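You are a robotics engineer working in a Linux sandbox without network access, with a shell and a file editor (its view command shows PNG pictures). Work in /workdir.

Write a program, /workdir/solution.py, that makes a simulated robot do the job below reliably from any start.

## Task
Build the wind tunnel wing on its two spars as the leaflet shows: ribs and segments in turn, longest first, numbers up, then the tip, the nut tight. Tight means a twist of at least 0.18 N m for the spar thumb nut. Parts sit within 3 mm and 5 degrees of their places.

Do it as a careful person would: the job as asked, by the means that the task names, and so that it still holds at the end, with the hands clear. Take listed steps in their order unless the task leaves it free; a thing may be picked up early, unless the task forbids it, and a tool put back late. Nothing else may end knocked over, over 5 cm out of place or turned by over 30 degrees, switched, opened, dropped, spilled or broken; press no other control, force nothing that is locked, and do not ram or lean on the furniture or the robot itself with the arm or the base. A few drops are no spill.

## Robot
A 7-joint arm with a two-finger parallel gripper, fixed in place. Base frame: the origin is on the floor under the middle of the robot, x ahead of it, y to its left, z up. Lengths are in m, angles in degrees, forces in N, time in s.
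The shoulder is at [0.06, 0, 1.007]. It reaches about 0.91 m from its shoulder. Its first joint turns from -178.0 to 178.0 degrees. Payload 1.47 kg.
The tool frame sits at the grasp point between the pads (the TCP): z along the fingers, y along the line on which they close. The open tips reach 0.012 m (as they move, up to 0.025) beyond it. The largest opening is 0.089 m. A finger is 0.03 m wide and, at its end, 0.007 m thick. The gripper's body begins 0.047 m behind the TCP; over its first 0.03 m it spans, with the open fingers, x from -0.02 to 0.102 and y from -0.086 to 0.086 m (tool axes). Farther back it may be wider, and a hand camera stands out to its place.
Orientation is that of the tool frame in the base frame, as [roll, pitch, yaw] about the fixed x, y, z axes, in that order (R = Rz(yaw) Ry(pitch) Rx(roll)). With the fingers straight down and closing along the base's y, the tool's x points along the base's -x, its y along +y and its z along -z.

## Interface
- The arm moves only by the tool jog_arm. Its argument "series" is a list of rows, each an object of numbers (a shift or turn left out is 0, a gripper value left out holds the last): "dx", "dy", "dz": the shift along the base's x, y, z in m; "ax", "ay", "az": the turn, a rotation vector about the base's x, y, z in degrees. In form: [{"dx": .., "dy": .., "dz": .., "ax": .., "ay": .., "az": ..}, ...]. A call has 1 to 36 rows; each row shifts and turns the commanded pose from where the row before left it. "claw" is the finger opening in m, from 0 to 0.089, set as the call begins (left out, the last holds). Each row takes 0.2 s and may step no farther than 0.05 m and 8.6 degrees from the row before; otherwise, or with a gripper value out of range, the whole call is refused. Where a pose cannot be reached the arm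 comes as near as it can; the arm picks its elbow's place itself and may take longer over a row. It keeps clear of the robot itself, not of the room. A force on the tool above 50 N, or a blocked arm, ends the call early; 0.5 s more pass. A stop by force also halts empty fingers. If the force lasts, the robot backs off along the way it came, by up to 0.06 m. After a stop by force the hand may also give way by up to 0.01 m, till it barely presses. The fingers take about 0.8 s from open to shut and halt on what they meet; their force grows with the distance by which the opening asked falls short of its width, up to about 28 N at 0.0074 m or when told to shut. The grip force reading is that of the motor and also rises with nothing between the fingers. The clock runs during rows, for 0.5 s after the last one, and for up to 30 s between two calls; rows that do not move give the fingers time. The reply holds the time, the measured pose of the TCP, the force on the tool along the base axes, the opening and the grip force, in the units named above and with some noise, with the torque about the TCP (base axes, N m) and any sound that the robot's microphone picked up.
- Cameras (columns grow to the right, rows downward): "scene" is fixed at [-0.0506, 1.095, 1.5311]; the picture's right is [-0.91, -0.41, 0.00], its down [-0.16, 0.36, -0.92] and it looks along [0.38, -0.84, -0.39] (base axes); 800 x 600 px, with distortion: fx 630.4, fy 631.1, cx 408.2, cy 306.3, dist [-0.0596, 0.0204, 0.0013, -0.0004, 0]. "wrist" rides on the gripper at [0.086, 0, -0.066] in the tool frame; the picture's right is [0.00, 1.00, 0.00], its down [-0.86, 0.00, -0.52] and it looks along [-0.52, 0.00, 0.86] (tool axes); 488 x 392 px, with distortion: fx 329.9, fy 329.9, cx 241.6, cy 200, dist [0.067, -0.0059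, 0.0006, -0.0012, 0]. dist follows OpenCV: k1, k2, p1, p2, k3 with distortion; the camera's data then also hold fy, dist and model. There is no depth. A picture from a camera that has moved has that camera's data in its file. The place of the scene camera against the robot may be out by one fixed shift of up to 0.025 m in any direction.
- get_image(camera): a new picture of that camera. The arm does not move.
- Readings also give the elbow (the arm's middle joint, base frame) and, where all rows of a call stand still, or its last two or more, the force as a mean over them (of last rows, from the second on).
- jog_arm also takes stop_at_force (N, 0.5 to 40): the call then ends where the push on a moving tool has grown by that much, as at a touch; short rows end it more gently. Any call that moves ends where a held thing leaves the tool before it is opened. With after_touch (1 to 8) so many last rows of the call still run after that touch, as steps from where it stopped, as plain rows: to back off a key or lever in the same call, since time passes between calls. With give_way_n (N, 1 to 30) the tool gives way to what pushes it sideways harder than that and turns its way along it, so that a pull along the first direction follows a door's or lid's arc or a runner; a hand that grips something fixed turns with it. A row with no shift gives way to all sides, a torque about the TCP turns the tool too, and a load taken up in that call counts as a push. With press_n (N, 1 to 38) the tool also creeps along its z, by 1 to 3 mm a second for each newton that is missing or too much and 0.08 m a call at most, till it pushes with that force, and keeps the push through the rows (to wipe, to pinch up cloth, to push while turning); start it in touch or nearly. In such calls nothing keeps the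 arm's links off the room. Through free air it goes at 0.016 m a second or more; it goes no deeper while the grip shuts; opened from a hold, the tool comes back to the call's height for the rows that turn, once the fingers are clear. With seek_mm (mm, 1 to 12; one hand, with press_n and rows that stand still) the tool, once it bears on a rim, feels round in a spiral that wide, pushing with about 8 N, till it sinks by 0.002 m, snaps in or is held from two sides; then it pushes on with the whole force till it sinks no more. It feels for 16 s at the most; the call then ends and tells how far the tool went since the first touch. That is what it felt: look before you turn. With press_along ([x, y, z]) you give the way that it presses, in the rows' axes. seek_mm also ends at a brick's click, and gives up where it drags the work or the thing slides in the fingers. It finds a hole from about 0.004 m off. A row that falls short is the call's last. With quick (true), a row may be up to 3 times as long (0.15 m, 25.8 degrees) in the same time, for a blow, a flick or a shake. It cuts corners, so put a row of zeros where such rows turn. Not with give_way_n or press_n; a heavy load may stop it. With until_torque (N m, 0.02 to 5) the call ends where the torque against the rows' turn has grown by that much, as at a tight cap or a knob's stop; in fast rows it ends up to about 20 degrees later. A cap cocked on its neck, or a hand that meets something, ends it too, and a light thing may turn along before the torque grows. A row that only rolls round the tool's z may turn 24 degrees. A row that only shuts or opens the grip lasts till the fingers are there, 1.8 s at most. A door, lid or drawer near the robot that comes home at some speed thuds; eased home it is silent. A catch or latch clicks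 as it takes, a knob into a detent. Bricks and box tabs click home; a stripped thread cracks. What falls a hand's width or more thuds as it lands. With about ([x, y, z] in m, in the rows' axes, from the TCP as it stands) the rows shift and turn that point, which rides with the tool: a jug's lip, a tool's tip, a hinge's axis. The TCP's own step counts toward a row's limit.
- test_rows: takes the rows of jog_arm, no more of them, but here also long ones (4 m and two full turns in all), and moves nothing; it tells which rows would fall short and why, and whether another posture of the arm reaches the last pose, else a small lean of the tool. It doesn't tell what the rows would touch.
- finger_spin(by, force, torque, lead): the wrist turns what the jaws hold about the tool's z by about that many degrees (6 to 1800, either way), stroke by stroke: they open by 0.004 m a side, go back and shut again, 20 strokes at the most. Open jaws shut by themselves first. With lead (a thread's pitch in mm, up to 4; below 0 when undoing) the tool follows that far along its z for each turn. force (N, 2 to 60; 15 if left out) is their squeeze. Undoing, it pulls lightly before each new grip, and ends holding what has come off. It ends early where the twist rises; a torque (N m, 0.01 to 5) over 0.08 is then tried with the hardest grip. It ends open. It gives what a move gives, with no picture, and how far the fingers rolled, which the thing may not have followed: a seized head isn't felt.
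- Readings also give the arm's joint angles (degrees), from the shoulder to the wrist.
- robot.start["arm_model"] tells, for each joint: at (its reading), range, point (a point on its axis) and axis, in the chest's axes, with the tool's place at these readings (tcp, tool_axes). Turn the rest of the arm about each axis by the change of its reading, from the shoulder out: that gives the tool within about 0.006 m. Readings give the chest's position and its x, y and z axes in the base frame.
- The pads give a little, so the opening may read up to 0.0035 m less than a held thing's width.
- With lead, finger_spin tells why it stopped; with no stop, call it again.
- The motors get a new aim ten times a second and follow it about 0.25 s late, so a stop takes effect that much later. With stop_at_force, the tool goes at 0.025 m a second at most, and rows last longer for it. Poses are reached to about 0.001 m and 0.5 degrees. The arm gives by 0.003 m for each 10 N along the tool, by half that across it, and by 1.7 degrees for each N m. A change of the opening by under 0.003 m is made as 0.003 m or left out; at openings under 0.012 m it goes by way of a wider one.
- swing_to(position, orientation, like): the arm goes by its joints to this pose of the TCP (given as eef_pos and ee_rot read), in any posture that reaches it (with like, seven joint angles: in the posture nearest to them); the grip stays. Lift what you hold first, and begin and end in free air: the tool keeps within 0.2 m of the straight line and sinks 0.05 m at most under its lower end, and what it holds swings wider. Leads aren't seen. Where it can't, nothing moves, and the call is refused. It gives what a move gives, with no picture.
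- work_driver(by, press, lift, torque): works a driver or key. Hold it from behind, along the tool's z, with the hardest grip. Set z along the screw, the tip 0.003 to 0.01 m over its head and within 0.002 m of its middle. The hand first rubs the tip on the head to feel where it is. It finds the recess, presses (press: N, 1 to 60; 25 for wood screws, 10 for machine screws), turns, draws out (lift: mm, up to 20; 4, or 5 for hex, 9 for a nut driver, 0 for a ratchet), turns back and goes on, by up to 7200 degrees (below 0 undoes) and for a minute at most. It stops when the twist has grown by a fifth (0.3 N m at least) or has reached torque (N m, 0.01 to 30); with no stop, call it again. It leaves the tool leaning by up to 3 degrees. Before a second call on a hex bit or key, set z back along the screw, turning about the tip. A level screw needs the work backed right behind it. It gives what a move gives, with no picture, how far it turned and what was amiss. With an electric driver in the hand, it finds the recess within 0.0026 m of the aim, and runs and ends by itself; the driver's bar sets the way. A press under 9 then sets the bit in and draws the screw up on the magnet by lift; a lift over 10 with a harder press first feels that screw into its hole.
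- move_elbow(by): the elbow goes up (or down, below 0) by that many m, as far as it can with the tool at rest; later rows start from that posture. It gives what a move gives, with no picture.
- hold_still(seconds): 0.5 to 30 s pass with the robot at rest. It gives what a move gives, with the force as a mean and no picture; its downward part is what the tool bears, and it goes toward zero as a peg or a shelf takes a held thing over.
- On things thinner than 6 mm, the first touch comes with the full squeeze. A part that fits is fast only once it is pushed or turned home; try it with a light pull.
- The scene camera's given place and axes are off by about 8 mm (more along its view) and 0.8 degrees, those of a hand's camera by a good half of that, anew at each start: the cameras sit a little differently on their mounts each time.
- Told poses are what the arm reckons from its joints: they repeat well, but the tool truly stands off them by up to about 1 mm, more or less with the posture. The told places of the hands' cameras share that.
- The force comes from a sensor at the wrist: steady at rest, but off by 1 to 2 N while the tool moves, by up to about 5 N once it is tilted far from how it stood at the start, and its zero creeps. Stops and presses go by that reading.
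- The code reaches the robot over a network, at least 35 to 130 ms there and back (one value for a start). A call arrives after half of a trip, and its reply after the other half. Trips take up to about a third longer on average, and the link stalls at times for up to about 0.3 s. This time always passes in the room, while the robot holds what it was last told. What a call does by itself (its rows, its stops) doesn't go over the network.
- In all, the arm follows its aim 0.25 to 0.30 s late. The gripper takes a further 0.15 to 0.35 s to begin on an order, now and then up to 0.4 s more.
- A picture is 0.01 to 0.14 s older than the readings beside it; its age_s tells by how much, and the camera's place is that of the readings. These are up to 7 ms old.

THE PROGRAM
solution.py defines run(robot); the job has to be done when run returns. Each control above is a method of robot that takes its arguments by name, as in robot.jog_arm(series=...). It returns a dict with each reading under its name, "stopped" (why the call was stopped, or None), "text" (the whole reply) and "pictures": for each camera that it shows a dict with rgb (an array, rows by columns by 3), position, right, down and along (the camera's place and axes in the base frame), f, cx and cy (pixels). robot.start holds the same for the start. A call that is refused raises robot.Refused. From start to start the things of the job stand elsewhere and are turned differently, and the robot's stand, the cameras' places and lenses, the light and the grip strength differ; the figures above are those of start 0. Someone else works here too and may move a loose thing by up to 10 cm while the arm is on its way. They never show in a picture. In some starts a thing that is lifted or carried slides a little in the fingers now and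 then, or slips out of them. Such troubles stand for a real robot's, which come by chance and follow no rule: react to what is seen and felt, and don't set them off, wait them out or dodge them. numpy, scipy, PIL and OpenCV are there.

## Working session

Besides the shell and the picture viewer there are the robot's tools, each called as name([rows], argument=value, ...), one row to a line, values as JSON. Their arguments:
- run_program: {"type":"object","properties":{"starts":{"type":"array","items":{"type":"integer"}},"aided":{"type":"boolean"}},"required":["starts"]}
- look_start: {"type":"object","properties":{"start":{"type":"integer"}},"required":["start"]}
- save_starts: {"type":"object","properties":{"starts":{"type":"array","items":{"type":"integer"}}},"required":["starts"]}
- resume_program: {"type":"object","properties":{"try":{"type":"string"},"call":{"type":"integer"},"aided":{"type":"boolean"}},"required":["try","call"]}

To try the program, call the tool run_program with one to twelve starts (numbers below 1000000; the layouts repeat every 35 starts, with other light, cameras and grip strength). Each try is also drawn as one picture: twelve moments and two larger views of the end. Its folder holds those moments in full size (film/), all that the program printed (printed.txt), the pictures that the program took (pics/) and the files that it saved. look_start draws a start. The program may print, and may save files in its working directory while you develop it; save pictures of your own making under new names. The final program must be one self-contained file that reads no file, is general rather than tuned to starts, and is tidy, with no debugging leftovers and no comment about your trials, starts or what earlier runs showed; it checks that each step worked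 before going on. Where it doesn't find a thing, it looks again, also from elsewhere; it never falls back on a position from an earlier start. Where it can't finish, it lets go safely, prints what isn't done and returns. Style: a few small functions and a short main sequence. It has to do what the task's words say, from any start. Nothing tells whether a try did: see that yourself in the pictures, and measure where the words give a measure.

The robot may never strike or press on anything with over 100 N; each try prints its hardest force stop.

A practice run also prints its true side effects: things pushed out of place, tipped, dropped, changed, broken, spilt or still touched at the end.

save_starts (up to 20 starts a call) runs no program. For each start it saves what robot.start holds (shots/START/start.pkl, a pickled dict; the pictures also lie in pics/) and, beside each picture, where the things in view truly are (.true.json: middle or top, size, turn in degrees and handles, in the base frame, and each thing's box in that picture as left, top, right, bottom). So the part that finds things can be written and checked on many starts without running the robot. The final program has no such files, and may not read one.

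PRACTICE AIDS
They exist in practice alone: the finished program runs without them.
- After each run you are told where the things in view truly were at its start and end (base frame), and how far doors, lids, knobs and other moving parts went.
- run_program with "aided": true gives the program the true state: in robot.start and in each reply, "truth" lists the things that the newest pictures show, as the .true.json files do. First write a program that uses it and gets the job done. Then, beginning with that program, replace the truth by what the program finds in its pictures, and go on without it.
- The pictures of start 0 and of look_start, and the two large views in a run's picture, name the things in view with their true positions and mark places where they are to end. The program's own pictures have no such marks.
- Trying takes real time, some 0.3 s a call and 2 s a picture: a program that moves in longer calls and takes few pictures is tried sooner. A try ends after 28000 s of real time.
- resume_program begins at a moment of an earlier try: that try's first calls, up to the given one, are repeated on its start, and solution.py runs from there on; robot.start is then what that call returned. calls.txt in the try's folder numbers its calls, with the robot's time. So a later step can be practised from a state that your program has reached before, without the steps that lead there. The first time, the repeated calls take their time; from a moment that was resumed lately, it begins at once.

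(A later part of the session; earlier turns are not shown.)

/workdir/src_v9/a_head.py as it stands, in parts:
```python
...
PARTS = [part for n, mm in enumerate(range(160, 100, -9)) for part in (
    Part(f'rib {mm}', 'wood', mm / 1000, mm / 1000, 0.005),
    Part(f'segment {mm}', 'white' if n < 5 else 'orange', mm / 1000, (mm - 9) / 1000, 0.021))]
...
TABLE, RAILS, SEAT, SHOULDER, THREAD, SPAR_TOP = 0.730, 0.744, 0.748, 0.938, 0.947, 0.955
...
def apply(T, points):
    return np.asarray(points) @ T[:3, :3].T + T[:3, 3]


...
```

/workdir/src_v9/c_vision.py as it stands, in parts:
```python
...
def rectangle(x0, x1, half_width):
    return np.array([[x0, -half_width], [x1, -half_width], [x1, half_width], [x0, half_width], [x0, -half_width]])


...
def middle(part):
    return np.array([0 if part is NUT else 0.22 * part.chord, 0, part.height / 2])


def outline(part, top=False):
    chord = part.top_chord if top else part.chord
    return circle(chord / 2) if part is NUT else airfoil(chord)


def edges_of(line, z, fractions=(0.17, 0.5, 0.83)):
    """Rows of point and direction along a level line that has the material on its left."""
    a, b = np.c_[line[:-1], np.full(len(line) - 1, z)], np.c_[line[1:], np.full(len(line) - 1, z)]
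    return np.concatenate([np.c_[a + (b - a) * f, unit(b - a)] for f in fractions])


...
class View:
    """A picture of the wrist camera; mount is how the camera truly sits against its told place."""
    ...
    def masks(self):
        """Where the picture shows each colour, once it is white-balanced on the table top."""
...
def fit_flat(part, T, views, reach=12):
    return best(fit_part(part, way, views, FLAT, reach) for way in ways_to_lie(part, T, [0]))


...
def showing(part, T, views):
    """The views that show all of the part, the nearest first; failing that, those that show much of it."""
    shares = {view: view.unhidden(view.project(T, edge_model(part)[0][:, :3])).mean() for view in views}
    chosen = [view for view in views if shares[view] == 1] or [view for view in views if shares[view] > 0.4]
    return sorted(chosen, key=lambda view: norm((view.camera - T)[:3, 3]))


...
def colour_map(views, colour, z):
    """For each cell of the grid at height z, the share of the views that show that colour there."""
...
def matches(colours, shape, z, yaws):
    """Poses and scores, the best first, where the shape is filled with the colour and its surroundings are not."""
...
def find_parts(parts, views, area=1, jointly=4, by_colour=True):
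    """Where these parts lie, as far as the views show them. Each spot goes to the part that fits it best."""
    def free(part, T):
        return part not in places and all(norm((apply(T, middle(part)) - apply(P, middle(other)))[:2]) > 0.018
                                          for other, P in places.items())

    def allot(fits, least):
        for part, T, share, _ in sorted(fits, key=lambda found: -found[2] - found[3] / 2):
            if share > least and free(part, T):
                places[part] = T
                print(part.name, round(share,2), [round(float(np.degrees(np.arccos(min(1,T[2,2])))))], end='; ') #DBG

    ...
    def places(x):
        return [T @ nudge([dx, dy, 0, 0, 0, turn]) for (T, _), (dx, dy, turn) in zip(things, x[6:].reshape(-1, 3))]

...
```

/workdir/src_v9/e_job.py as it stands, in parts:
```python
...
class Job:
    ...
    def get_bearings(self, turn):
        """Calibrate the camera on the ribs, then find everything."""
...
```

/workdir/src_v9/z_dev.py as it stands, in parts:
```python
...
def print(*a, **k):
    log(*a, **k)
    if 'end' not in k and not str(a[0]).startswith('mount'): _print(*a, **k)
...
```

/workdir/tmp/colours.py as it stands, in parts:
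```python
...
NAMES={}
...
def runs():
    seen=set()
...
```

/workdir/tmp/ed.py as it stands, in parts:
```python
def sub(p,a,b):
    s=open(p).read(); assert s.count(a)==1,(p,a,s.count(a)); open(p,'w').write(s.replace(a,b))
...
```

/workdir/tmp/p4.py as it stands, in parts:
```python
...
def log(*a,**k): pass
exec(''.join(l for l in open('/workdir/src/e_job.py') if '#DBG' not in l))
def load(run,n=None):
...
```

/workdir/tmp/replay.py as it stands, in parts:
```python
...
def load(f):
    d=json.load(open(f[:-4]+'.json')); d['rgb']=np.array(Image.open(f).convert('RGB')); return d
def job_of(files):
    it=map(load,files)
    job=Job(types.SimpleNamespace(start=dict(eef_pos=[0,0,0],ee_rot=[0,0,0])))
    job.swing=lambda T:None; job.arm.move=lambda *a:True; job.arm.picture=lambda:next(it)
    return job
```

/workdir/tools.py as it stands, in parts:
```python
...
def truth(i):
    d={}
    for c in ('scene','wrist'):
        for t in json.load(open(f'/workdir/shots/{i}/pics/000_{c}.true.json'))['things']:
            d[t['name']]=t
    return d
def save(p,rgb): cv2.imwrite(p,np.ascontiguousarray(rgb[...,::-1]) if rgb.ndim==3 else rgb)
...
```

```bash
cd /workdir && cat tmp/colours.py && cat src/a_head.py && cat src/e_job.py
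```

```text
import os; os.environ['OMP_NUM_THREADS']=os.environ['OPENBLAS_NUM_THREADS']='1'
exec(open('/workdir/tmp/replay.py').read())
sys.path.insert(0,'/workdir'); from tools import truth
NAMES={}
for i,o in enumerate('first second third fourth fifth sixth seventh'.split()):
    NAMES[f'{o} wing rib']=PARTS[2*i]; NAMES[f'{o} wing segment']=PARTS[2*i+1]
NAMES['wing tip']=PARTS[-1]; NAMES['spar thumb nut']=NUT
def runs():
    seen=set()
    for r in sorted(glob.glob('/workdir/runs/0[2-9]*_start*')):
        r=r.split('/')[-1]; F=files_of(r); s=int(r.split('start')[1])
        if len(F)>=16 and s not in seen and int(F[0].split('/')[-1][:3])<6 and abs(load(F[0])['position'][1]-0.25)<0.12:
            seen.add(s); yield r,s,F
def true_pose(p,t):
    return pose(t['centre'],t['yaw'] if p is not NUT else 0)@pose(-middle(p))
if __name__=='__main__':
    out=[]
    for r,s,F in runs():
        tr=truth(s%35)
        for k,f in enumerate(F[:10]):
            v=View(load(f)); image=cv2.GaussianBlur(v.image,(0,0),0.8); g=v.masks['green']
            med=np.median(image[g],0) if g.sum()>2000 else None
            if med is None: continue
            for n,p in NAMES.items():
                if n not in tr: continue
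                T=true_pose(p,tr[n]); xs=[0.009] if p is NUT else [-0.14*p.chord,0.04]
                px=v.project(T,[[x,0,p.height] for x in xs])
                for q in px[v.unhidden(px)]:
                    out.append((s,k,p.colour,med,image[int(round(q[1])),int(round(q[0]))],bool(v.masks[p.colour][int(round(q[1])),int(round(q[0]))])))
    pickle.dump(out,open('/workdir/tmp/colours.pkl','wb'))
    for s in sorted({o[0] for o in out}):
        O=[o for o in out if o[0]==s]
        print(s,(np.median([o[3] for o in O],0)*255).round().astype(int),*[f"{c} {np.mean([o[5] for o in O if o[2]==c]):.2f}" for c in ('wood','white','orange','black','red')],(np.median([o[4] for o in O if o[2]=='wood'],0)*255).round().astype(int))
"""Build the wind tunnel wing: thread ribs, segments and the tip onto two spars, then tighten the thumb nut.

Poses are 4 x 4 matrices in the base frame. A part's own frame lies under its front hole, x towards the tail, z up.
"""
from collections import namedtuple
from functools import cached_property, lru_cache
from itertools import chain, islice, product, takewhile

import cv2
import numpy as np
from numpy.linalg import inv, norm
from scipy.ndimage import gaussian_filter1d
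from scipy.optimize import least_squares
from scipy.spatial import KDTree
from scipy.spatial.transform import Rotation

Part = namedtuple('Part', 'name colour chord top_chord height')
PARTS = [part for n, mm in enumerate(range(160, 100, -9)) for part in (
    Part(f'rib {mm}', 'wood', mm / 1000, mm / 1000, 0.005),
    Part(f'segment {mm}', 'white' if n < 5 else 'orange', mm / 1000, (mm - 9) / 1000, 0.021))]
PARTS.append(Part('tip', 'black', 0.097, 0.091, 0.012))
NUT = Part('nut', 'red', 0.027, 0.027, 0.014)

TABLE, RAILS, SEAT, SHOULDER, THREAD, SPAR_TOP = 0.730, 0.744, 0.748, 0.938, 0.947, 0.955
SPAR_GAP = 0.030
TABLE_COLOUR = np.array([0.446, 0.6, 0.52])
SHOULDER_JOINT = np.array([0.06, 0, 1.007])
TRAVEL_HEIGHT, HOVER, LIFT = 1.05, SPAR_TOP + 0.022, 0.08
THREAD_PITCH, STROKE, TIGHT = 0.001, 45, 0.21
REACH_MARGIN = 0.006
OPEN = 0.089
ATTEMPTS = 8
FLAT, ASKEW = (10, 10, 1e-3, 1e-3, 1e-3, 10), (10, 10, 8, 8, 8, 10)    # how far a pose may be off, in mm and degrees


class Failed(Exception):
    """A step did not work."""


# ---------------------------------------------------------------- geometry

def pose(xyz=(0, 0, 0), yaw=0.0, pitch=0.0, roll=0.0):
    T = np.eye(4)
    T[:3, :3] = Rotation.from_euler('ZXY', [yaw, roll, pitch], degrees=True).as_matrix()
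    T[:3, 3] = xyz
    return T


def hand_pose(xyz, yaw, tilt=0.0, lean=0.0):
    """Fingers down, looking along yaw; the wrist is tilted to the camera's side and leant to the right."""
    return pose(xyz, yaw, 180 - tilt, lean)


def nudge(x):
    """The pose of a shift in mm and a rotation vector in degrees."""
    T = np.eye(4)
    T[:3, :3] = cv2.Rodrigues(np.radians(np.array(x[3:6], float)))[0]
    T[:3, 3] = np.asarray(x[:3]) / 1000
    return T


def shifted(T, x=0.0, y=0.0, z=0.0):
    T = T.copy()
    T[:3, 3] += x, y, z
    return T


def apply(T, points):
    return np.asarray(points) @ T[:3, :3].T + T[:3, 3]


def unit(v):
    return v / np.maximum(norm(v, axis=-1, keepdims=True), 1e-12)


def lifted_to(T, z):
    return shifted(T, z=z - T[2, 3])


def turned(T, rotation):
    """T turned on the spot by a rotation vector in the base frame."""
    return shifted(nudge([0, 0, 0, *rotation]) @ shifted(T, *-T[:3, 3]), *T[:3, 3])


def tilt_onto(v, direction):
    """The shortest rotation that turns v to this direction."""
    return np.degrees(np.arccos(np.clip(v @ direction, -1, 1))) * unit(np.cross(v, direction))


def heading(v):
    return np.degrees(np.arctan2(v[1], v[0]))


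def turn_between(A, B):
    return Rotation.from_matrix(B[:3, :3] @ A[:3, :3].T).as_rotvec(degrees=True)



# ---------------------------------------------------------------- the job

def survey_poses(turn=0):
    """An arc over the table and back, looking from either side; each turn takes other standpoints."""
    arcs = [(b, -1) for b in (44, 21, -2, -25, -46)] + [(b, 1) for b in (-54, -33, -11, 11, 33)]
    radius, offset = (0.46, 0.40, 0.52)[turn % 3], (0, -8, 8, 4)[turn % 4]
    return [hand_pose(SHOULDER_JOINT + apply(pose(yaw=b + offset), (radius, 0, 0.093)),
                      b + offset + 90 * side, -15, -10 * side) for b, side in arcs]


class Job:
    def __init__(self, robot):
        self.arm = Arm(robot)
        self.mount = self.close_mount = np.eye(4)    # the camera's offset, as found from above and at the spars
        self.spars = self.table = self.area = None
        self.leaflet = self.rack = np.zeros((0, 3))
        self.felt = []         # points that the fingers ran into on their way down to the next part
        self.todo = PARTS + [NUT]
        self.places = {}       # where the loose parts lie
        self.searches = 0      # how often the table has been searched for the next part
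        self.last_pick = None  # where the part in the hand lay, and the tool's pose there
        self.gap = np.inf      # how wide it is between the pads
        self.nut_up = np.array([0, 0, 1])    # where the nut's upper face is taken to point

    def look(self):
        return View(self.arm.picture(), self.close_mount)

    def rise(self):
        if self.arm.goal[2, 3] < TRAVEL_HEIGHT - 0.005 and not self.arm.move(*way_up(self.arm.goal)):
            raise Failed('the way up is blocked')

    def swing(self, T):
        self.rise()
        if abs(bearing(T) - bearing(self.arm.goal)) > 70:
            self.arm.swing(survey_poses()[2])
        if not self.arm.swing(T):
            raise Failed('the arm does not get there')

    def survey(self, turn):
        pictures = []
        for T in survey_poses(turn):
            self.swing(T)
            pictures.append(self.arm.picture())
        return pictures

    def get_bearings(self, turn):
        """Calibrate the camera on the ribs, then find everything."""
        pictures = self.survey(turn)
        self.mount = rough_mount(pictures)
        log('rough', self.mount[:2, 3] * 1000) #DBG
        for _ in range(2):
            views = [View(picture, self.mount) for picture in pictures]
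            ribs = find_parts(PARTS[:-1:2], views, jointly=1)
            if len(ribs) < 3:
                raise Failed('the ribs are not to be seen')
            things = [(T, [(view, edge_model(rib)[0]) for view in showing(rib, T, views)]) for rib, T in ribs.items()]
            offset, _, share = calibrate(things, (4, 4, 4, 0.6, 0.6, 0.6))
            self.mount = self.close_mount = self.mount @ offset
        if share < 0.6:
            raise Failed('the pictures do not agree')
        views = [View(picture, self.mount) for picture in pictures]
        self.spars, self.table, (self.leaflet, beside) = find_spars(views), table_corners(views), find_leaflet(views)
        if self.spars is None:
            raise Failed('the spars are not to be seen')
        on_table = np.all((GRID[..., :2] > self.table[0] - 0.06) & (GRID[..., :2] < self.table[1] + 0.06), 2)
        self.area = on_table & beside & (norm((GRID - self.spars[:3, 3])[..., :2], axis=2) > 0.025)
        self.rack = np.concatenate([apply(T, edges_of(rectangle(-0.06, 0.06, 0.03) + middle(rib)[:2], 0)[:, :3])
                                    for rib, T in ribs.items()])
        self.places = find_parts(self.todo, views, self.area)

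    def measure_spars(self):
        """Look at the spars from both ends of the stand, close to the poses in which the parts go on."""
        views = []
        for yaw, x in (0, -0.055), (180, 0.085):
            poses = [within_reach(self.spars @ pose((x, y, 0.065), roll=5) @ hand_pose((0, 0, 0), yaw, 6))
                     for y in (-0.09, -0.03, 0.03)]
            self.swing(within_reach(lifted_to(poses[0], TRAVEL_HEIGHT)))
            for T in poses:
                self.arm.move(T)
                views.append(self.look())
        things = [(self.spars, [(view, spar_edges(self.spars, view)) for view in views])]
        offset, (self.spars,), share = calibrate(things, (0.5, 0.5, 0.5, 0.1, 0.1, 0.1))
        log('spars', self.spars[:3, 3], heading(self.spars[:, 0]), share) #DBG
        if share < 0.6:
            raise Failed('the spars are not where they seemed to be')
        self.close_mount = self.mount @ offset

    def prepare(self):
        """Find the parts and the spars, from other standpoints if need be."""
        for turn in range(4):
            try:
                self.get_bearings(turn)
                return self.measure_spars()
            except Failed as trouble:
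                print(f'Looking again: {trouble}.')
        raise Failed('the work cannot be made out')

    def obstacles(self, but):
        """Points on all that the hand has to keep clear of, but for one part."""
        spars = [(x + dx, dy, -depth) for x, dx, dy, depth in
                 product((0, SPAR_GAP), (-0.008, 0.008), (-0.008, 0.008), np.arange(-0.022, 0.19, 0.01))]
        plate = edges_of(rectangle(-0.063, 0.128, 0.063), 0.742 - SHOULDER, np.linspace(0, 1, 20))[:, :3]
        wing = {part: lifted_to(self.spars, seat_of(part)) for part in PARTS if part not in self.todo}
        parts = [apply(T, edge_model(part)[0][:, :3]) for part, T in (self.places | wing).items() if part is not but]
        return np.concatenate([apply(self.spars, np.r_[spars, plate]), self.leaflet, *parts, *self.felt])

    def as_known(self, part, T):
        """The nut looks the same from both faces, so its pose is turned over where that suits what is known of it."""
        if part is NUT:
            T = T @ pose((0, 0, part.height), roll=180) if T[:3, 2] @ self.nut_up < -0.2 else T
            self.nut_up = T[:3, 2]
        return T

    def locate(self, part):
        """Where the part lies. A known place serves once; after that the table is searched again."""
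        if part not in self.places:
            self.arm.claw(OPEN)
            views = [View(picture, self.mount) for picture in self.survey(self.searches)]
            self.places = find_parts(self.todo, views, self.area)
            if part not in self.places:
                self.places = find_parts(self.todo, views, self.area, by_colour=False) | self.places
            self.searches += 1
        if part not in self.places:
            raise Failed('it is not to be seen')
        return self.as_known(part, self.places.pop(part))

    def lift(self, tool):
        """Poses from a grip up to the carrying height, away from the table's edge."""
        inwards = np.clip(tool[:2, 3], self.table[0] + 0.06, self.table[1] - 0.06) - tool[:2, 3]
        return [shifted(tool, z=0.028), shifted(tool, *inwards, LIFT)]

    def can_take(self, tool, gap, obstacles):
        path = [tool, shifted(tool, z=LIFT), *self.lift(tool), *way_up(tool)]
        return abs(wrist_roll(tool)) < 160 and has_room(path, hand_boxes(gap + 0.010), obstacles)

    def recognise(self, part, expected):
        """The part's pose from close by, provided that no part of a similar size fits the picture better."""
        view = self.look()
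        T, share = fit_lying(part, expected, [view])
        rivals = [fit_part(other, T @ pose(middle(part) - middle(other)), [view])[1] for other in self.todo
                  if other is not part and other.colour == part.colour and abs(other.chord - part.chord) < 0.01]
        log('seen', part.name, T[:3, 3], heading(T[:, 0]), share, np.round(rivals, 2)); T[2, 2] < 0.99999 and log('askew', turn_between(pose(yaw=heading(T[:, 0])), T).round(1)) #DBG
        if share < 0.45 or share < max(rivals, default=0) - 0.1:
            raise Failed('it is no longer where it was')
        if part in PARTS[1::2] and T[2, 2] > 0.85 and not shows_number(part, T, view):
            T = next(ways_to_lie(part, expected, [180]))
        T = self.as_known(part, T)
        if norm(turn_between(expected, T)) > 30:
            self.places[part] = T
            raise Failed('it does not lie as it seemed to')
        return T

    def holds(self):
        return 0.6 * self.gap < self.arm.reply['opening'] < self.gap + 0.006 and self.arm.reply['grasp_force'] > 5

    def take(self, part, T, G, gap):
        """Come down on the part, looking twice on the way, then grip and lift it."""
        log('GRIP', part.name, turn_between(hand_pose((0, 0, 0), heading(-(T @ G)[:, 0])), T @ G).round(), round(wrist_roll(T @ G))) #DBG
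        arm, path = self.arm, way_up(T @ G)
        self.swing(path[-1])
        if not arm.move(*path[::-1], claw=gap + 0.010):
            raise Failed('the arm does not get there')
        for height in (0.03, 0):
            T = self.recognise(part, T)
            if not arm.move(shifted(T @ G, z=height), step=0.025 if height else 0.004, stop_at_force=4):
                arm.move(shifted(arm.pose, z=0.001))
        short = (arm.pose - T @ G)[2, 3]
        if short > 0.004:
            tips = product([0], (-gap / 2 - 0.008, gap / 2 + 0.008), (0.012, 0.018, 0.024))
            self.felt.append(apply(arm.pose, list(tips)))
        if short > (0.011 if part.colour == 'wood' else part.height - 0.005):
            raise Failed('something is in the way of the fingers')
        self.last_pick, self.gap = (T, arm.goal), gap
        arm.claw(0)
        if not (self.holds() and arm.move(*self.lift(arm.goal)) and self.holds()):
            raise Failed('the grip did not hold')

    def choose(self, options):
        """The first of the options, or a later one after each further search, so that no mishap is merely repeated."""
        return [None, *islice(options, max(self.searches, 1))][-1]

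    def pick(self, part):
        """Take the part in a grip that suits the spars. Returns the grip."""
        for _ in range(3):
            T, obstacles = self.locate(part), self.obstacles(part)
< truncated lines 317-326 >
...he table within easy reach, first those that are near T and far from all things and the edge."""
        cells = GRID[::8, ::8][self.area[::8, ::8]][:, :2]
        cells = cells[abs(norm(cells - SHOULDER_JOINT[:2], axis=1) - 0.57) < 0.15]
        things = KDTree(np.r_[self.obstacles(part), self.rack][:, :2]).query(cells)[0]
        room = np.minimum(np.c_[things, cells - self.table[0], self.table[1] - cells].min(1), 0.12)
        return cells[np.argsort(0.06 * norm(cells - T[:2, 3], axis=1) - room)[:40]]

    def release_pose(self, part, T, G, boxes):
        """The tool's pose that sets the part down on open ground, slanted like T, with the hand pointing sideways."""
        obstacles, centred = self.obstacles(part), shifted(T, *-apply(T, middle(part)))
        height = TABLE - min(body(part, centred)[:, 2].min(), lowest_point(centred @ G, boxes))
        for cell in self.open_ground(part, T):
            tools = [pose((*cell, height), yaw) @ centred @ G for yaw in range(0, 360, 20)]
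            tools.sort(key=lambda tool: abs(tool[:2, 2] @ unit(cell) - 0.15) + abs(wrist_roll(tool)) / 600)
            for tool in tools:
                path = [tool, tool @ pose((0, 0, -0.05)), shifted(tool, z=LIFT)]
                if abs(wrist_roll(tool)) < 140 and has_room(path, boxes, obstacles):
                    return tool
        raise Failed('there is no room to set it down')

    def set_right(self, part, T):
        """Move a part that lies badly to open ground and let it go there so that it comes to rest on its foot."""
        arm, obstacles = self.arm, self.obstacles(part)
        hold = self.choose(hold for hold in handholds(part, T) if self.can_take(T @ hold[0], hold[1], obstacles))
        if hold is None:
            raise Failed('no grip reaches it')
        G, gap, turn = hold
        release = self.release_pose(part, turned(T, turn), G, hand_boxes(gap + 0.005))
        log('\nRIGHT', T[:3, 3], T[2, 2], gap * 1000, turn.round(), release[:3, 3], release[:3, 2].round(2), round(wrist_roll(release))) #DBG
        self.take(part, T, G, gap)
        upright = [turned(tool, tilt_onto(tool[:3, 2], [0, 0, -1])) for tool in (arm.goal, release)]
        self.carry(part, G, *upright, shifted(release, z=0.03))
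        if part is NUT:
            self.nut_up = (release @ inv(G))[:3, 2]
        arm.move(shifted(release, z=-0.002), step=0.003, stop_at_force=3)
        arm.claw(gap + 0.005)
        arm.move(arm.goal @ pose((0, 0, -0.004)))
        arm.move(arm.goal @ pose((0, 0, -0.046)), step=0.008, claw=gap + 0.012)
        self.rise()

    def put_back(self, part):
        """Lay a part that is still in the hand down where it came from, and lift the hand clear."""
        arm = self.arm
        if self.holds():
            T, tool = self.last_pick
            out, back = way_up(arm.goal), way_up(tool)[::-1]
            if arm.move(*out) and arm.move(*arm.crossing(out[-1], back[0]), *back, shifted(tool, z=0.028)):
                self.places[part] = T
            arm.move(lifted_to(arm.goal, tool[2, 3]), step=0.004, stop_at_force=4)
        arm.claw(width(part) + 0.012)
        self.rise()

    def bare_spot(self, part, G, goal):
        """A pose like goal beside the stand, over as bare a piece of the table as there is."""
        obstacles = self.obstacles(part)
        things = KDTree(np.r_[obstacles, self.rack][:, :2])
        spots = [shifted(goal, *radius * pose(yaw=180 + angle)[:2, 0])
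                 for radius, angle in product((0.15, 0.19), (0, 15, -15, 30, -30, 45, -45, 60, -60))]
        spots.sort(key=lambda T: -min(0.04, things.query(body(part, T)[:, :2])[0].min()))
        heights = np.linspace(0.81, HOVER, 5)
        return next((T for T in spots if can_carry([lifted_to(T, z) @ G for z in heights], part, G, obstacles)),
                    shifted(goal, x=-0.15))

    def carry(self, part, G, *stations):
        """Take the held part past these tool poses, as low as the way is free, and straight up or down to the last."""
        arm, obstacles = self.arm, self.obstacles(part)
        for z in np.linspace(arm.goal[2, 3], TRAVEL_HEIGHT, 8):
            path = [within_reach(lifted_to(arm.goal, z))]
            for tool in stations:
                path += arm.crossing(path[-1], lifted_to(tool, z))
            if can_carry(path, part, G, obstacles):
                break
        z > arm.goal[2, 3] and log('high road', z) #DBG
        if not arm.move(*path, stations[-1]):
            raise Failed('it was lost or held up on the way')

    def bring(self, part, G, goal):
        """Carry the part to the stand and look at how it sits in the hand. Returns the true grip."""
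        arm = self.arm
        self.carry(part, G, lifted_to(self.bare_spot(part, G, goal), HOVER) @ G)
        view = self.look()
        tool = view.camera @ inv(np.mean(arm.cameras, 0) @ self.close_mount)
        T, share = fit_held(part, tool @ inv(G), view)
        D = G @ inv(tool) @ T; log('held', part.name, (D[:3, 3] * 1000).round(1), turn_between(np.eye(4), D).round(1), share) #DBG
        if share < 0.5 or not self.holds():
            raise Failed('it is not in the hand as it should be')
        return inv(T) @ tool

    def on_spars(self, part, G, z):
        """The tool's pose with the held part's foot at height z on the spars, leaning only if the reach demands it."""
        if part is NUT:
            return within_reach(nut_frame(self.spars, G, z, STROKE) @ G)
        pivot = np.clip(SPAR_TOP - z, 0, part.height) / 2
        poses = [lifted_to(self.spars, z + pivot) @ pose(roll=roll) @ shifted(G, z=-pivot)
                 for roll in np.arange(0, 12, 0.25)]
        return next((T for T in poses if reach_left(T) > REACH_MARGIN), poses[-1])

    def feel(self, radius):
        """Press lightly on what blocks the part, spiral round and wag its tail, so that it drops over the spar."""
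        start, axis = shifted(self.arm.goal, z=-0.0015), pose(self.spars[:3, 3])
        spiral = [pose(radius * s * np.array([np.cos(19 * s), np.sin(19 * s), 0]),
                       yaw=1200 * radius * np.sin(4 * np.pi * s)) for s in np.linspace(0, 1, 33)]
        self.arm.move(*[axis @ T @ inv(axis) @ start for T in spiral], start)

    def slip_on(self, part, G, heights):
        """Put the held part over the spars, height by height, feeling for the way. Returns the grip as felt."""
        arm = self.arm
        hover, close = self.on_spars(part, G, HOVER), self.on_spars(part, G, SPAR_TOP + 0.003)
        if not (arm.move(lifted_to(arm.goal, hover[2, 3]), hover) and arm.move(close, step=0.006)):
            raise Failed('it did not get over the spars')
        zero, _ = arm.rest()
        for z in heights:
            for radius in (0.0015, 0.002, 0.003, 0.004, None):
                arm.move(self.on_spars(part, G, z), step=0.0015, stop_at_force=3)
                push = (arm.rest()[0] - zero) * [1, 1, 0]
                log('hole', round(1000 * (arm.pose @ inv(G))[2, 3], 1), push[:2].round(1), ((arm.pose - arm.goal)[:2, 3] * 1000).round(1)) #DBG
                if norm(push) > 0.8:    # yield to the spars
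                    aside = min(norm(push) / 3000 + 0.0002, 0.0015) * unit(push)
                    G = shifted(G, *aside @ (arm.pose @ inv(G))[:3, :3])
                    arm.move(shifted(arm.goal, *aside))
                    log('yield', (aside[:2] * 1000).round(1)) #DBG
                if not self.holds() or (arm.pose @ inv(G))[2, 3] < z + 0.004:
                    break
                log('BLOCKED', round(1000 * (arm.pose @ inv(G))[2, 3], 1)) #DBG
                if radius is None:
                    arm.move(self.on_spars(part, G, SPAR_TOP), hover)
                    raise Failed('it does not go onto the spars')
                self.feel(radius)
            if not self.holds():
                break
        return G

    def slide_down(self, part, G, start):
        """Follow the spars down towards the part's seat for as long as the hand's body clears them."""
        lowest, obstacles = seat_of(part) + (0.010 if part.colour == 'wood' else 0.001), self.obstacles(part)
        path = [self.on_spars(part, G, z) for z in np.arange(start, lowest, -0.004)]
        self.arm.move(*takewhile(lambda T: has_room([T], hand_boxes(0)[4:], obstacles), path), stop_at_force=6)

    def thread(self, part):
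        """Put the part over both spars, lower it as far as the hand can go, and let it slide to its seat."""
        arm = self.arm
        G = self.bring(part, self.pick(part), self.spars)
        G = self.slip_on(part, G, (SPAR_TOP - 0.009, SHOULDER - 0.007))
        if self.holds():
            self.slide_down(part, G, SHOULDER - 0.008)
        release = lifted_to(self.spars, (arm.pose @ inv(G))[2, 3])
        arm.claw(width(part) + 0.012)
        arm.move(self.on_spars(part, G, SHOULDER), self.on_spars(part, G, HOVER))
        view = self.look()
        T, share = fit_part(part, release, [view], (0.5, 0.5, 8, 0.3, 4, 1))
        log('release', round(1000 * release[2, 3]), round(1000 * T[2, 3]), share) #DBG
        if share > 0.55 and T[2, 3] > seat_of(part) + 0.012:
            log('HANGS') #DBG
            G = grip(part, self.spars, 0 if G[0, 0] < 0 else 180, 0, 0) @ pose((0, 0, -part.height))
            arm.move(self.on_spars(part, G, HOVER), claw=0.013)
            self.slide_down(part, G, SPAR_TOP)
            arm.move(self.on_spars(part, G, SHOULDER), self.on_spars(part, G, HOVER), claw=OPEN)
            view = self.look()
        self.confirm(part, view)

    def seated(self, part, view):
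        """Whether the top of the wing has the part's colour and, for the parts near enough to tell, its height."""
        seat = lifted_to(self.spars, seat_of(part))
        T, share = fit_part(part, seat, [view], (0.5, 0.5, 5, 0.3, 0.3, 1))
        below = (PARTS + [NUT])[(PARTS + [NUT]).index(part) - 1].colour if part is not PARTS[0] else 'white'
        log('seated', part.name, round((T - seat)[2, 3] * 1000, 1), share, colour_share(part, seat, view, part.colour), colour_share(part, seat, view, below)) #DBG
        if part in (PARTS[-1], NUT):
            return share > 0.45 and -0.006 < (T - seat)[2, 3] < 0.003
        own, other, washed = (colour_share(part, seat, view, colour) for colour in (part.colour, below, 'washed'))
        return own > other - washed

    def confirm(self, part, view):
        """Make sure that the part is on its seat. If the view does not show it there, look again from either side."""
        above = within_reach(shifted(self.arm.goal, z=0.03))
        views = (self.look() for y in (0.03, -0.03) if self.arm.move(above, within_reach(shifted(above, y=y))))
        if not any(self.seated(part, view) for view in chain([view], views)):
            raise Failed('it is not on the wing')

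    def regrip(self, arc):
        """Take the nut anew at the start of the arc. Returns what the twist reads with the fingers open."""
        arm = self.arm
        arm.claw(0.037)
        arm.move(arc[len(arc) // 2], arc[0])
        _, zero = arm.rest()
        arm.claw(0)
        if not self.holds():
            raise Failed('it is not on the spar')
        return zero

    def idle_drift(self, arc):
        """How the twist reading changes along the arc with open fingers, as it does when the hand is slanted."""
        self.arm.claw(0.037)
        stops, readings = range(0, len(arc), 6), []
        for stop in stops:
            self.arm.move(arc[stop])
            readings.append(self.arm.rest()[1])
        curve = np.polyval(np.polyfit(stops, readings, 2), range(len(arc)))
        log('drift', np.round(readings, 2), (curve - curve[0])[::6].round(2)) #DBG
        return curve - curve[0]

    def binds(self, arc, drift):
        """Run the nut down by one stroke and tell whether it has begun to bind."""
        zero, limit = self.regrip(arc) + drift[-1], TIGHT / 1.5
        bound = not self.arm.move(*arc[::2], until_torque=limit) or self.arm.rest()[1] - zero > limit
        log('stroke', 0, self.arm.reply['wrist_torque'][2] - zero, round(norm(self.arm.reply['contact_force']), 1)) #DBG
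        return bound

    def tighten(self, arc, drift):
        """Turn the nut in small steps until it is well tight or the fingers slip. Returns the twist it bore."""
        zero, peak = self.regrip(arc), -np.inf
        for T, idle in zip(arc, drift):
            self.arm.move(T)
            twist = self.arm.rest()[1] - idle
            log('stroke', 0, twist - zero, 'step') #DBG
            peak = max(peak, twist)
            if twist - zero > 1.6 * TIGHT or (peak - zero > TIGHT and twist < peak - 0.06):
                break
        self.arm.claw(0.037)
        log('borne', peak + idle - self.arm.reply['wrist_torque'][2]) #DBG
        return peak - np.mean([self.arm.rest()[1] - idle for _ in range(3)])

    def catch_thread(self, G):
        """Push the nut lightly onto the thread. Wrong way up, it does not catch and goes right down."""
        arm = self.arm
        arm.move(self.on_spars(NUT, G, seat_of(NUT)), step=0.001, stop_at_force=3)
        arm.rest()
        log('thread at', round((arm.pose @ inv(G))[2, 3] * 1000, 1)) #DBG
        if self.holds() and (arm.pose @ inv(G))[2, 3] < (seat_of(NUT) + THREAD) / 2:
            self.nut_up = np.array([0, 0, -1])
            arm.move(self.on_spars(NUT, G, HOVER), step=0.006)
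            raise Failed('it does not catch the thread this way up')

    def screw_on(self):
        """Set the nut on the front spar and turn it down until it is tight."""
        arm, G = self.arm, self.pick(NUT)
        self.catch_thread(self.slip_on(NUT, self.bring(NUT, G, nut_frame(self.spars, G, HOVER, STROKE)), [THREAD]))
        checkpoint(self) #DBG
        arcs = [stroke(self.spars, G, n) for n in range(50)]
        drift = self.idle_drift(arcs[0])
        tight = any(self.binds(arc, drift) and self.tighten(arc, drift) > TIGHT for arc in arcs)
        arm.claw(0.05)
        log() #DBG
        if not tight:
            raise Failed('it does not come tight')
        self.confirm(NUT, self.look())

    def fit_on(self, part):
        """Put one part on, starting over whenever a step fails."""
        self.felt, self.searches = [], 0
        for _ in range(ATTEMPTS):
            try:
                if part is NUT:
                    self.screw_on()
                else:
                    self.thread(part)
                self.todo.remove(part)
                checkpoint(self) #DBG
                return
            except Failed as trouble:
                print(f'{part.name}: {trouble}')
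                self.put_back(part)
        raise Failed(f'{part.name} could not be put on')


def run(robot):
    job = Job(robot)
    try:
        job.prepare()
        checkpoint(job) #DBG
        for part in PARTS + [NUT]:
            job.fit_on(part)
        job.rise()
    except Failed as trouble:
        print(f'Stopped: {trouble}. Not done: {", ".join(part.name for part in job.todo)}.')
```

```bash
cd /workdir && nproc && timeout 550 python tmp/evalprep.py 0.74,0.78 284 2>&1 | tail -30
```

```text
2
284 0.74 113 [0.93, 0.93, 0.8] [-1.5  0.9  5.8] [ 0.6005 -0.1343] ['tip d1 a-0 t4']
284 0.78 109 [0.93, 0.86, 0.81] [-2.5  1.9  6.1] [ 0.6005 -0.1343] ['segment 151 MISSING', 'rib 142 d476 a-172 t0', 'segment 142 MISSING', 'rib 133 d484 a1 t0', 'rib 124 d479 a-4 t0']
```

```bash
cd /workdir && cat tmp/replay.py && cat > tmp/levels.py <<'EOF'
exec(open('/workdir/tmp/colours.py').read().split("if __name__")[0])
out=[]
for r,s,F in runs():
    L=[];W=[]
    for f in F[:10]:
        v=View(load(f)); g=v.masks['green']
        L.append(np.median(v.image[g],0)); W.append(v.masks['washed'].mean())
    out.append((np.median(L,0)[1],s,np.median(L,0).round(2),np.round(np.max(np.array(L)[:,1]),2),round(float(np.max(W)),3)))
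for o in sorted(out,key=lambda o:o[0]): print(*o[1:])
EOF
timeout 550 python tmp/levels.py | tail -30
```

```text
import sys,glob,json,pickle,numpy as np,types,cv2
from PIL import Image
src=''.join(open(f'/workdir/src/{n}.py').read() for n in ('a_head','b_arm','c_vision','d_plan','e_job'))
import re,os
if not os.environ.get('DBG'): src=''.join(l for l in src.splitlines(True) if '#DBG' not in l)
exec(src)
def log(*a): print(*a)
def checkpoint(j): pass
BY={p.name:p for p in PARTS+[NUT]}
def files_of(run): return sorted(glob.glob(f'/workdir/runs/{run}/pics/*wrist*.png'),key=lambda f:int(f.split('/')[-1].split('_')[0]))[1:]
def load(f):
    d=json.load(open(f[:-4]+'.json')); d['rgb']=np.array(Image.open(f).convert('RGB')); return d
def job_of(files):
    it=map(load,files)
    job=Job(types.SimpleNamespace(start=dict(eef_pos=[0,0,0],ee_rot=[0,0,0])))
    job.swing=lambda T:None; job.arm.move=lambda *a:True; job.arm.picture=lambda:next(it)
    return job
170 [0.48 0.65 0.58] 0.72 0.0
251 [0.53 0.65 0.53] 0.74 0.017
302 [0.5  0.65 0.55] 0.72 0.0
16 [0.45 0.65 0.59] 0.71 0.0
321 [0.49 0.66 0.56] 0.73 0.0
328 [0.51 0.66 0.56] 0.72 0.0
331 [0.46 0.66 0.64] 0.74 0.08
281 [0.53 0.66 0.56] 0.73 0.006
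264 [0.54 0.66 0.56] 0.74 0.132
256 [0.52 0.67 0.57] 0.73 0.0
215 [0.55 0.67 0.54] 0.7 0.153
136 [0.51 0.67 0.56] 0.73 0.0
262 [0.52 0.67 0.6 ] 0.72 0.0
338 [0.5  0.69 0.61] 0.76 0.0
169 [0.56 0.69 0.6 ] 0.77 0.069
211 [0.55 0.69 0.62] 0.8 0.024
325 [0.5  0.69 0.64] 0.74 0.07
254 [0.55 0.69 0.6 ] 0.78 0.066
279 [0.53 0.69 0.63] 0.79 0.037
154 [0.52 0.7  0.62] 0.74 0.023
315 [0.53 0.7  0.61] 0.77 0.011
287 [0.51 0.7  0.64] 0.77 0.101
289 [0.51 0.71 0.67] 0.81 0.165
299 [0.55 0.71 0.66] 0.77 0.123
333 [0.51 0.72 0.65] 0.76 0.131
335 [0.57 0.72 0.64] 0.84 0.138
280 [0.55 0.73 0.63] 0.8 0.036
255 [0.59 0.74 0.64] 0.77 0.068
334 [0.59 0.74 0.58] 0.8 0.122
318 [0.65 0.86 0.72] 0.97 0.152
```

```bash
cd /workdir && cat > tmp/showmask.py <<'EOF'
exec(open('/workdir/tmp/colours.py').read().split("if __name__")[0])
target=float(sys.argv[1]); s=int(sys.argv[2])
r,s,F=[x for x in runs() if x[1]==s][0]
med=np.median([np.median((v:=View(load(f))).image[v.masks['green']][:,1]) for f in F[:10]])
k=target/med if target else 1
print(r,med,k)
tiles=[]
for f in F[:10]:
    d=load(f); d['rgb']=np.uint8(np.minimum(d['rgb']*k,255)); v=View(d); m=v.masks
    o=np.zeros_like(d['rgb']); o[m['green']]=(0,70,0); o[m['white']]=(255,255,255); o[m['wood']]=(200,160,0); o[m['washed']]=(255,0,255); o[m['orange']]=(255,80,0)
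    tiles.append(np.vstack([d['rgb'],o]))
    print(np.median(v.image[m['green']],0).round(2))
im=np.vstack([np.hstack(tiles[:5]),np.hstack(tiles[5:])])
Image.fromarray(im).resize((im.shape[1]*2//3,im.shape[0]*2//3)).save('/workdir/tmp/mask_view.png')
EOF
python tmp/showmask.py 0.78 284
```

```text
042_start284 0.61764705 1.2628571
[0.63 0.78 0.65]
[0.65 0.79 0.67]
[0.62 0.76 0.64]
[0.57 0.71 0.58]
[0.59 0.73 0.6 ]
[0.62 0.78 0.64]
[0.56 0.71 0.58]
[0.65 0.8  0.68]
[0.75 0.92 0.78]
[0.69 0.85 0.72]
```

View /workdir/tmp/mask_view.png

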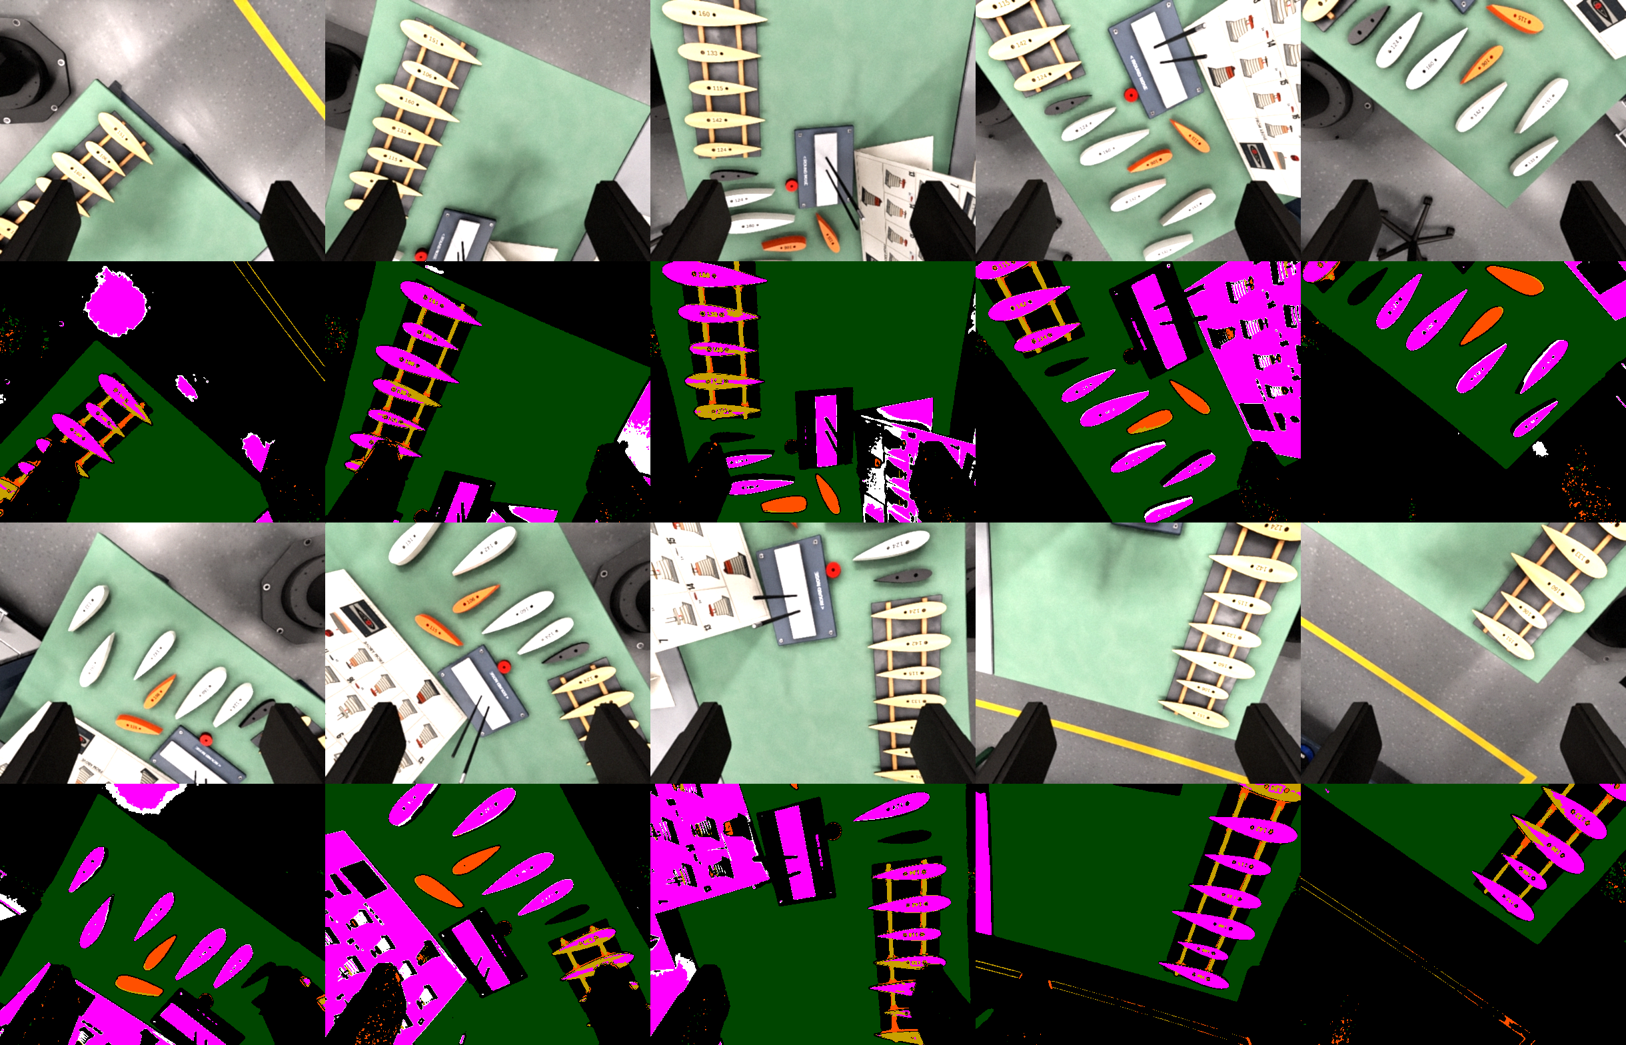

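```bash
cd /workdir && cat > tmp/allot_dbg.py <<'EOF'
exec(open('/workdir/tmp/colours.py').read().split("if __name__")[0])
target=float(sys.argv[1]); s=int(sys.argv[2])
r,s,F=[x for x in runs() if x[1]==s][0]
med=np.median([np.median((v:=View(load(f))).image[v.masks['green']][:,1]) for f in F[:10]])
k=target/med if target else 1
_load=load
def load(f):
    d=_load(f); d['rgb']=np.uint8(np.minimum(d['rgb']*k,255)); return d
job=job_of(F); job.get_bearings(0)
views=[View(load(f),job.mount) for f in F[:10]]
tr=truth(s%35)
def who(part,T):
    c=apply(T,middle(part))[:2]
    d,n=min((norm(c-np.array(tr[n]['centre'][:2])),NAMES[n].name) for n in NAMES if n in tr)
    return n if d<0.03 else '-'
for colour in ('wood','white'):
    kin,z=[p for p in PARTS if p.colour==colour],RAILS if colour=='wood' else TABLE
    colours=colour_map(views,colour,z+kin[0].height/2)*job.area
    for part in kin:
        row=[]
        for i,(T,score) in enumerate(islice(matches(colours,outline(part),z,range(0,360,5)),14)):
            seeing=showing(part,T,views)[:4]
            if not seeing: continue
            T,share=fit_flat(part,T,seeing,9)
            if share>0.6 or who(part,T)==part.name: row.append(f'#{i} {who(part,T)} sc{score:.2f} sh{share:.2f}')
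        print(part.name,'|',' | '.join(row),flush=True)
EOF
timeout 570 python tmp/allot_dbg.py 0.78 284
```

```text
rib 160 | #2 rib 160 sc0.67 sh0.90 | #3 rib 151 sc0.66 sh0.62
rib 151 | #0 segment 151 sc0.70 sh0.65 | #1 segment 160 sc0.69 sh0.83 | #2 rib 151 sc0.67 sh0.90 | #3 rib 160 sc0.67 sh0.70
rib 142 | #0 segment 151 sc0.71 sh0.90 | #1 segment 142 sc0.69 sh0.63 | #2 rib 151 sc0.67 sh0.75 | #5 rib 142 sc0.64 sh0.87 | #7 rib 133 sc0.60 sh0.62
rib 133 | #0 segment 151 sc0.69 sh0.69 | #1 segment 142 sc0.69 sh0.90 | #2 - sc0.66 sh0.69 | #4 rib 142 sc0.64 sh0.61 | #6 rib 133 sc0.63 sh0.91 | #8 rib 124 sc0.60 sh0.61
rib 124 | #0 - sc0.68 sh0.90 | #1 segment 142 sc0.67 sh0.63 | #4 rib 124 sc0.62 sh0.89 | #5 rib 133 sc0.62 sh0.63
rib 115 | #0 - sc0.66 sh0.66 | #1 segment 124 sc0.65 sh0.70 | #2 rib 124 sc0.62 sh0.67 | #7 rib 115 sc0.57 sh0.90 | #10 rib 106 sc0.52 sh0.62
rib 106 | #2 rib 115 sc0.59 sh0.72 | #6 rib 106 sc0.57 sh0.93
segment 160 | #2 segment 160 sc0.68 sh0.83
segment 151 | #0 segment 142 sc0.70 sh0.63 | #1 segment 151 sc0.68 sh0.80 | #2 segment 160 sc0.66 sh0.75
segment 142 | #0 segment 142 sc0.70 sh0.83 | #2 segment 151 sc0.65 sh0.76
segment 133 | #0 segment 142 sc0.67 sh0.76 | #2 - sc0.65 sh0.78
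segment 124 | #0 segment 124 sc0.67 sh0.83 | #2 - sc0.62 sh0.77
```

```bash
cd /workdir && cat tmp/ed.py && cat build.sh && python - <<'EOF'
import re
p='/workdir/src/c_vision.py'; s=open(p).read()
old="""    def allot(fits, least):
        for part, T, share, _ in sorted(fits, key=lambda found: -found[2] - found[3] / 2):
            if share > least and free(part, T):
"""
new="""    def merit(found):
        part, _, share, score = found
        return share + score / 2 - 0.2 * (part.colour == 'wood')    # a rib's outline also fits a segment's top

    def allot(fits, least):
        for part, T, share, _ in sorted(fits, key=merit, reverse=True):
            if share > least and free(part, T):
"""
assert s.count(old)==1; open(p,'w').write(s.replace(old,new))
p='/workdir/src/e_job.py'; s=open(p).read()
old="""        self.rack = np.concatenate([apply(T, edges_of(rectangle(-0.06, 0.06, 0.03) + middle(rib)[:2], 0)[:, :3])
                                    for rib, T in ribs.items()])
        self.places = find_parts(self.todo, views, self.area)
"""
new="""        self.places = find_parts(self.todo, views, self.area)
        self.rack = np.concatenate([apply(self.places.get(rib, T), edges_of(rectangle(-0.06, 0.06, 0.03), 0)[:, :3]
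                                          + middle(rib)) for rib, T in ribs.items()])
"""
assert s.count(old)==1; open(p,'w').write(s.replace(old,new))
EOF
grep -n "rack" src/*.py
timeout 500 python tmp/evalprep.py 0.78,0.86 284
```

```text
def sub(p,a,b):
    s=open(p).read(); assert s.count(a)==1,(p,a,s.count(a)); open(p,'w').write(s.replace(a,b))
def between(p,a,b,new):
    s=open(p).read(); i=s.index(a); j=s.index(b,i); open(p,'w').write(s[:i]+new+s[j:])
A,B,C,D,E=['/workdir/src/'+n for n in ('a_head.py','b_arm.py','c_vision.py','d_plan.py','e_job.py')]
#!/bin/bash
# build.sh dev [experiment file] | final
cd /workdir
if [ "$1" = final ]; then cat src/[a-e]_*.py | grep -v '#DBG' > solution.py
else cat src/[a-e]_*.py src/z_dev.py $2 > solution.py; fi
python3 -c "import ast;ast.parse(open('solution.py').read())"
src/b_arm.py:91:        """Whether the move to T was completed. Keeps track of the commanded pose either way."""
src/e_job.py:18:        self.leaflet = self.rack = np.zeros((0, 3))
src/e_job.py:70:        self.rack = np.concatenate([apply(self.places.get(rib, T), edges_of(rectangle(-0.06, 0.06, 0.03), 0)[:, :3]
src/e_job.py:200:        things = KDTree(np.r_[self.obstacles(part), self.rack][:, :2]).query(cells)[0]
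src/e_job.py:252:        things = KDTree(np.r_[obstacles, self.rack][:, :2])
284 0.78 45 [0.93, 0.86, 0.81] [-2.5  1.9  6.1] [ 0.6005 -0.1343] []
284 0.86 45 [0.93, 0.83, 0.79] [-1.8  1.8  6. ] [ 0.6005 -0.1343] []
```

```bash
cd /workdir && python - <<'EOF'
exec(open('tmp/ed.py').read())
sub(E,"""        self.rack = np.concatenate([apply(self.places.get(rib, T), edges_of(rectangle(-0.06, 0.06, 0.03), 0)[:, :3]
                                          + middle(rib)) for rib, T in ribs.items()])
""","""        under_rib = edges_of(rectangle(-0.06, 0.06, 0.03), 0)[:, :3]
        self.rack = np.concatenate([apply(self.places.get(rib, T), under_rib + middle(rib)) for rib, T in ribs.items()])
""")
EOF
awk 'length>120' src/[a-e]_*.py | grep -v '#DBG'; nohup python tmp/evalprep.py 0,0.81 > tmp/eval_v10.txt 2>&1 &
sleep 570; cat /workdir/tmp/eval_v10.txt | awk '{print}' | tail -30
```

```text
280 0.0 49 [0.84, 0.95, 0.78] [-3.7 -4.2 15.5] [0.7521 0.0647] []
280 0.81 49 [0.74, 0.94, 0.78] [-3.7 -4.3 15.5] [0.7521 0.0647] []
281 0.0 55 [0.93, 0.93, 0.78] [-4.5 -1.7  5.8] [ 0.6507 -0.1363] ['nut d2 a0 t5']
281 0.81 53 [0.92, 0.87, 0.76] [-5.5 -0.4  6.1] [ 0.6506 -0.1363] ['nut d1 a0 t2']
282 0.0 50 [0.95, 0.95, 0.85] [-2.9 -0.5 -2.7] [ 0.6503 -0.086 ] []
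282 0.81 50 [0.86, 0.88, 0.85] [-3.9  0.6 -2.3] [ 0.6503 -0.0859] []
283 0.0 48 [0.94, 0.94, 0.8] [-4.5  2.7 -1.4] [ 0.6512 -0.0345] ['nut d1 a0 t5']
283 0.81 48 [0.94, 0.94, 0.8] [-4.8  2.6 -1.3] [ 0.6512 -0.0345] ['nut d2 a0 t2']
284 0.0 56 [0.94, 0.94, 0.81] [-1.7  1.   5.7] [ 0.6005 -0.1343] ['tip d1 a-0 t5']
284 0.81 46 [0.92, 0.84, 0.8] [-2.1  2.   6. ] [ 0.6005 -0.1343] []
285 0.0 58 [0.92, 0.92, 0.83] [-0.2  0.2  3.3] [0.7013 0.0649] ['tip d1 a-0 t3']
285 0.81 60 [0.92, 0.92, 0.83] [-0.2  0.1  3.4] [0.7013 0.065 ] ['tip d1 a-0 t3', 'nut d2 a0 t2']
286 0.0 46 [0.94, 0.94, 0.8] [ 7.9 -0.5  0.5] [0.7015 0.0149] []
286 0.81 46 [0.94, 0.89, 0.78] [ 8.1 -0.6  0.6] [0.7015 0.0149] []
287 0.0 46 [0.95, 0.95, 0.88] [-0.   0.4  9.3] [0.7009 0.015 ] []
287 0.81 47 [0.94, 0.94, 0.88] [0.1 0.3 9.4] [0.7009 0.0149] []
288 0.0 46 [0.94, 0.94, 0.87] [ 1.4 -1.4 -4.5] [ 0.7012 -0.1359] []
288 0.81 46 [0.94, 0.94, 0.86] [ 1.5 -1.4 -4.5] [ 0.7013 -0.1359] []
289 0.0 48 [0.93, 0.93, 0.78] [ 1.7 -0.7 -0.8] [0.6513 0.0644] []
289 0.81 64 [0.93, 0.93, 0.77] [ 1.8 -0.8 -0.7] [0.6513 0.0644] []
290 0.0 48 [0.9, 0.9, 0.78] [-2.  -4.1 -1.9] [ 0.7507 -0.0358] ['nut d2 a0 t6']
```

```bash
cd /workdir && while pgrep -f evalprep.py >/dev/null; do sleep 10; done; echo finished
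```

```text
Still running in the background as job /tmp/bash_jobs.1000/3721b79a29ec (pid 12830).
```

```bash
cd /workdir && wc -l tmp/eval_v10.txt; pgrep -af evalprep | head
```

```text
72 tmp/eval_v10.txt
```

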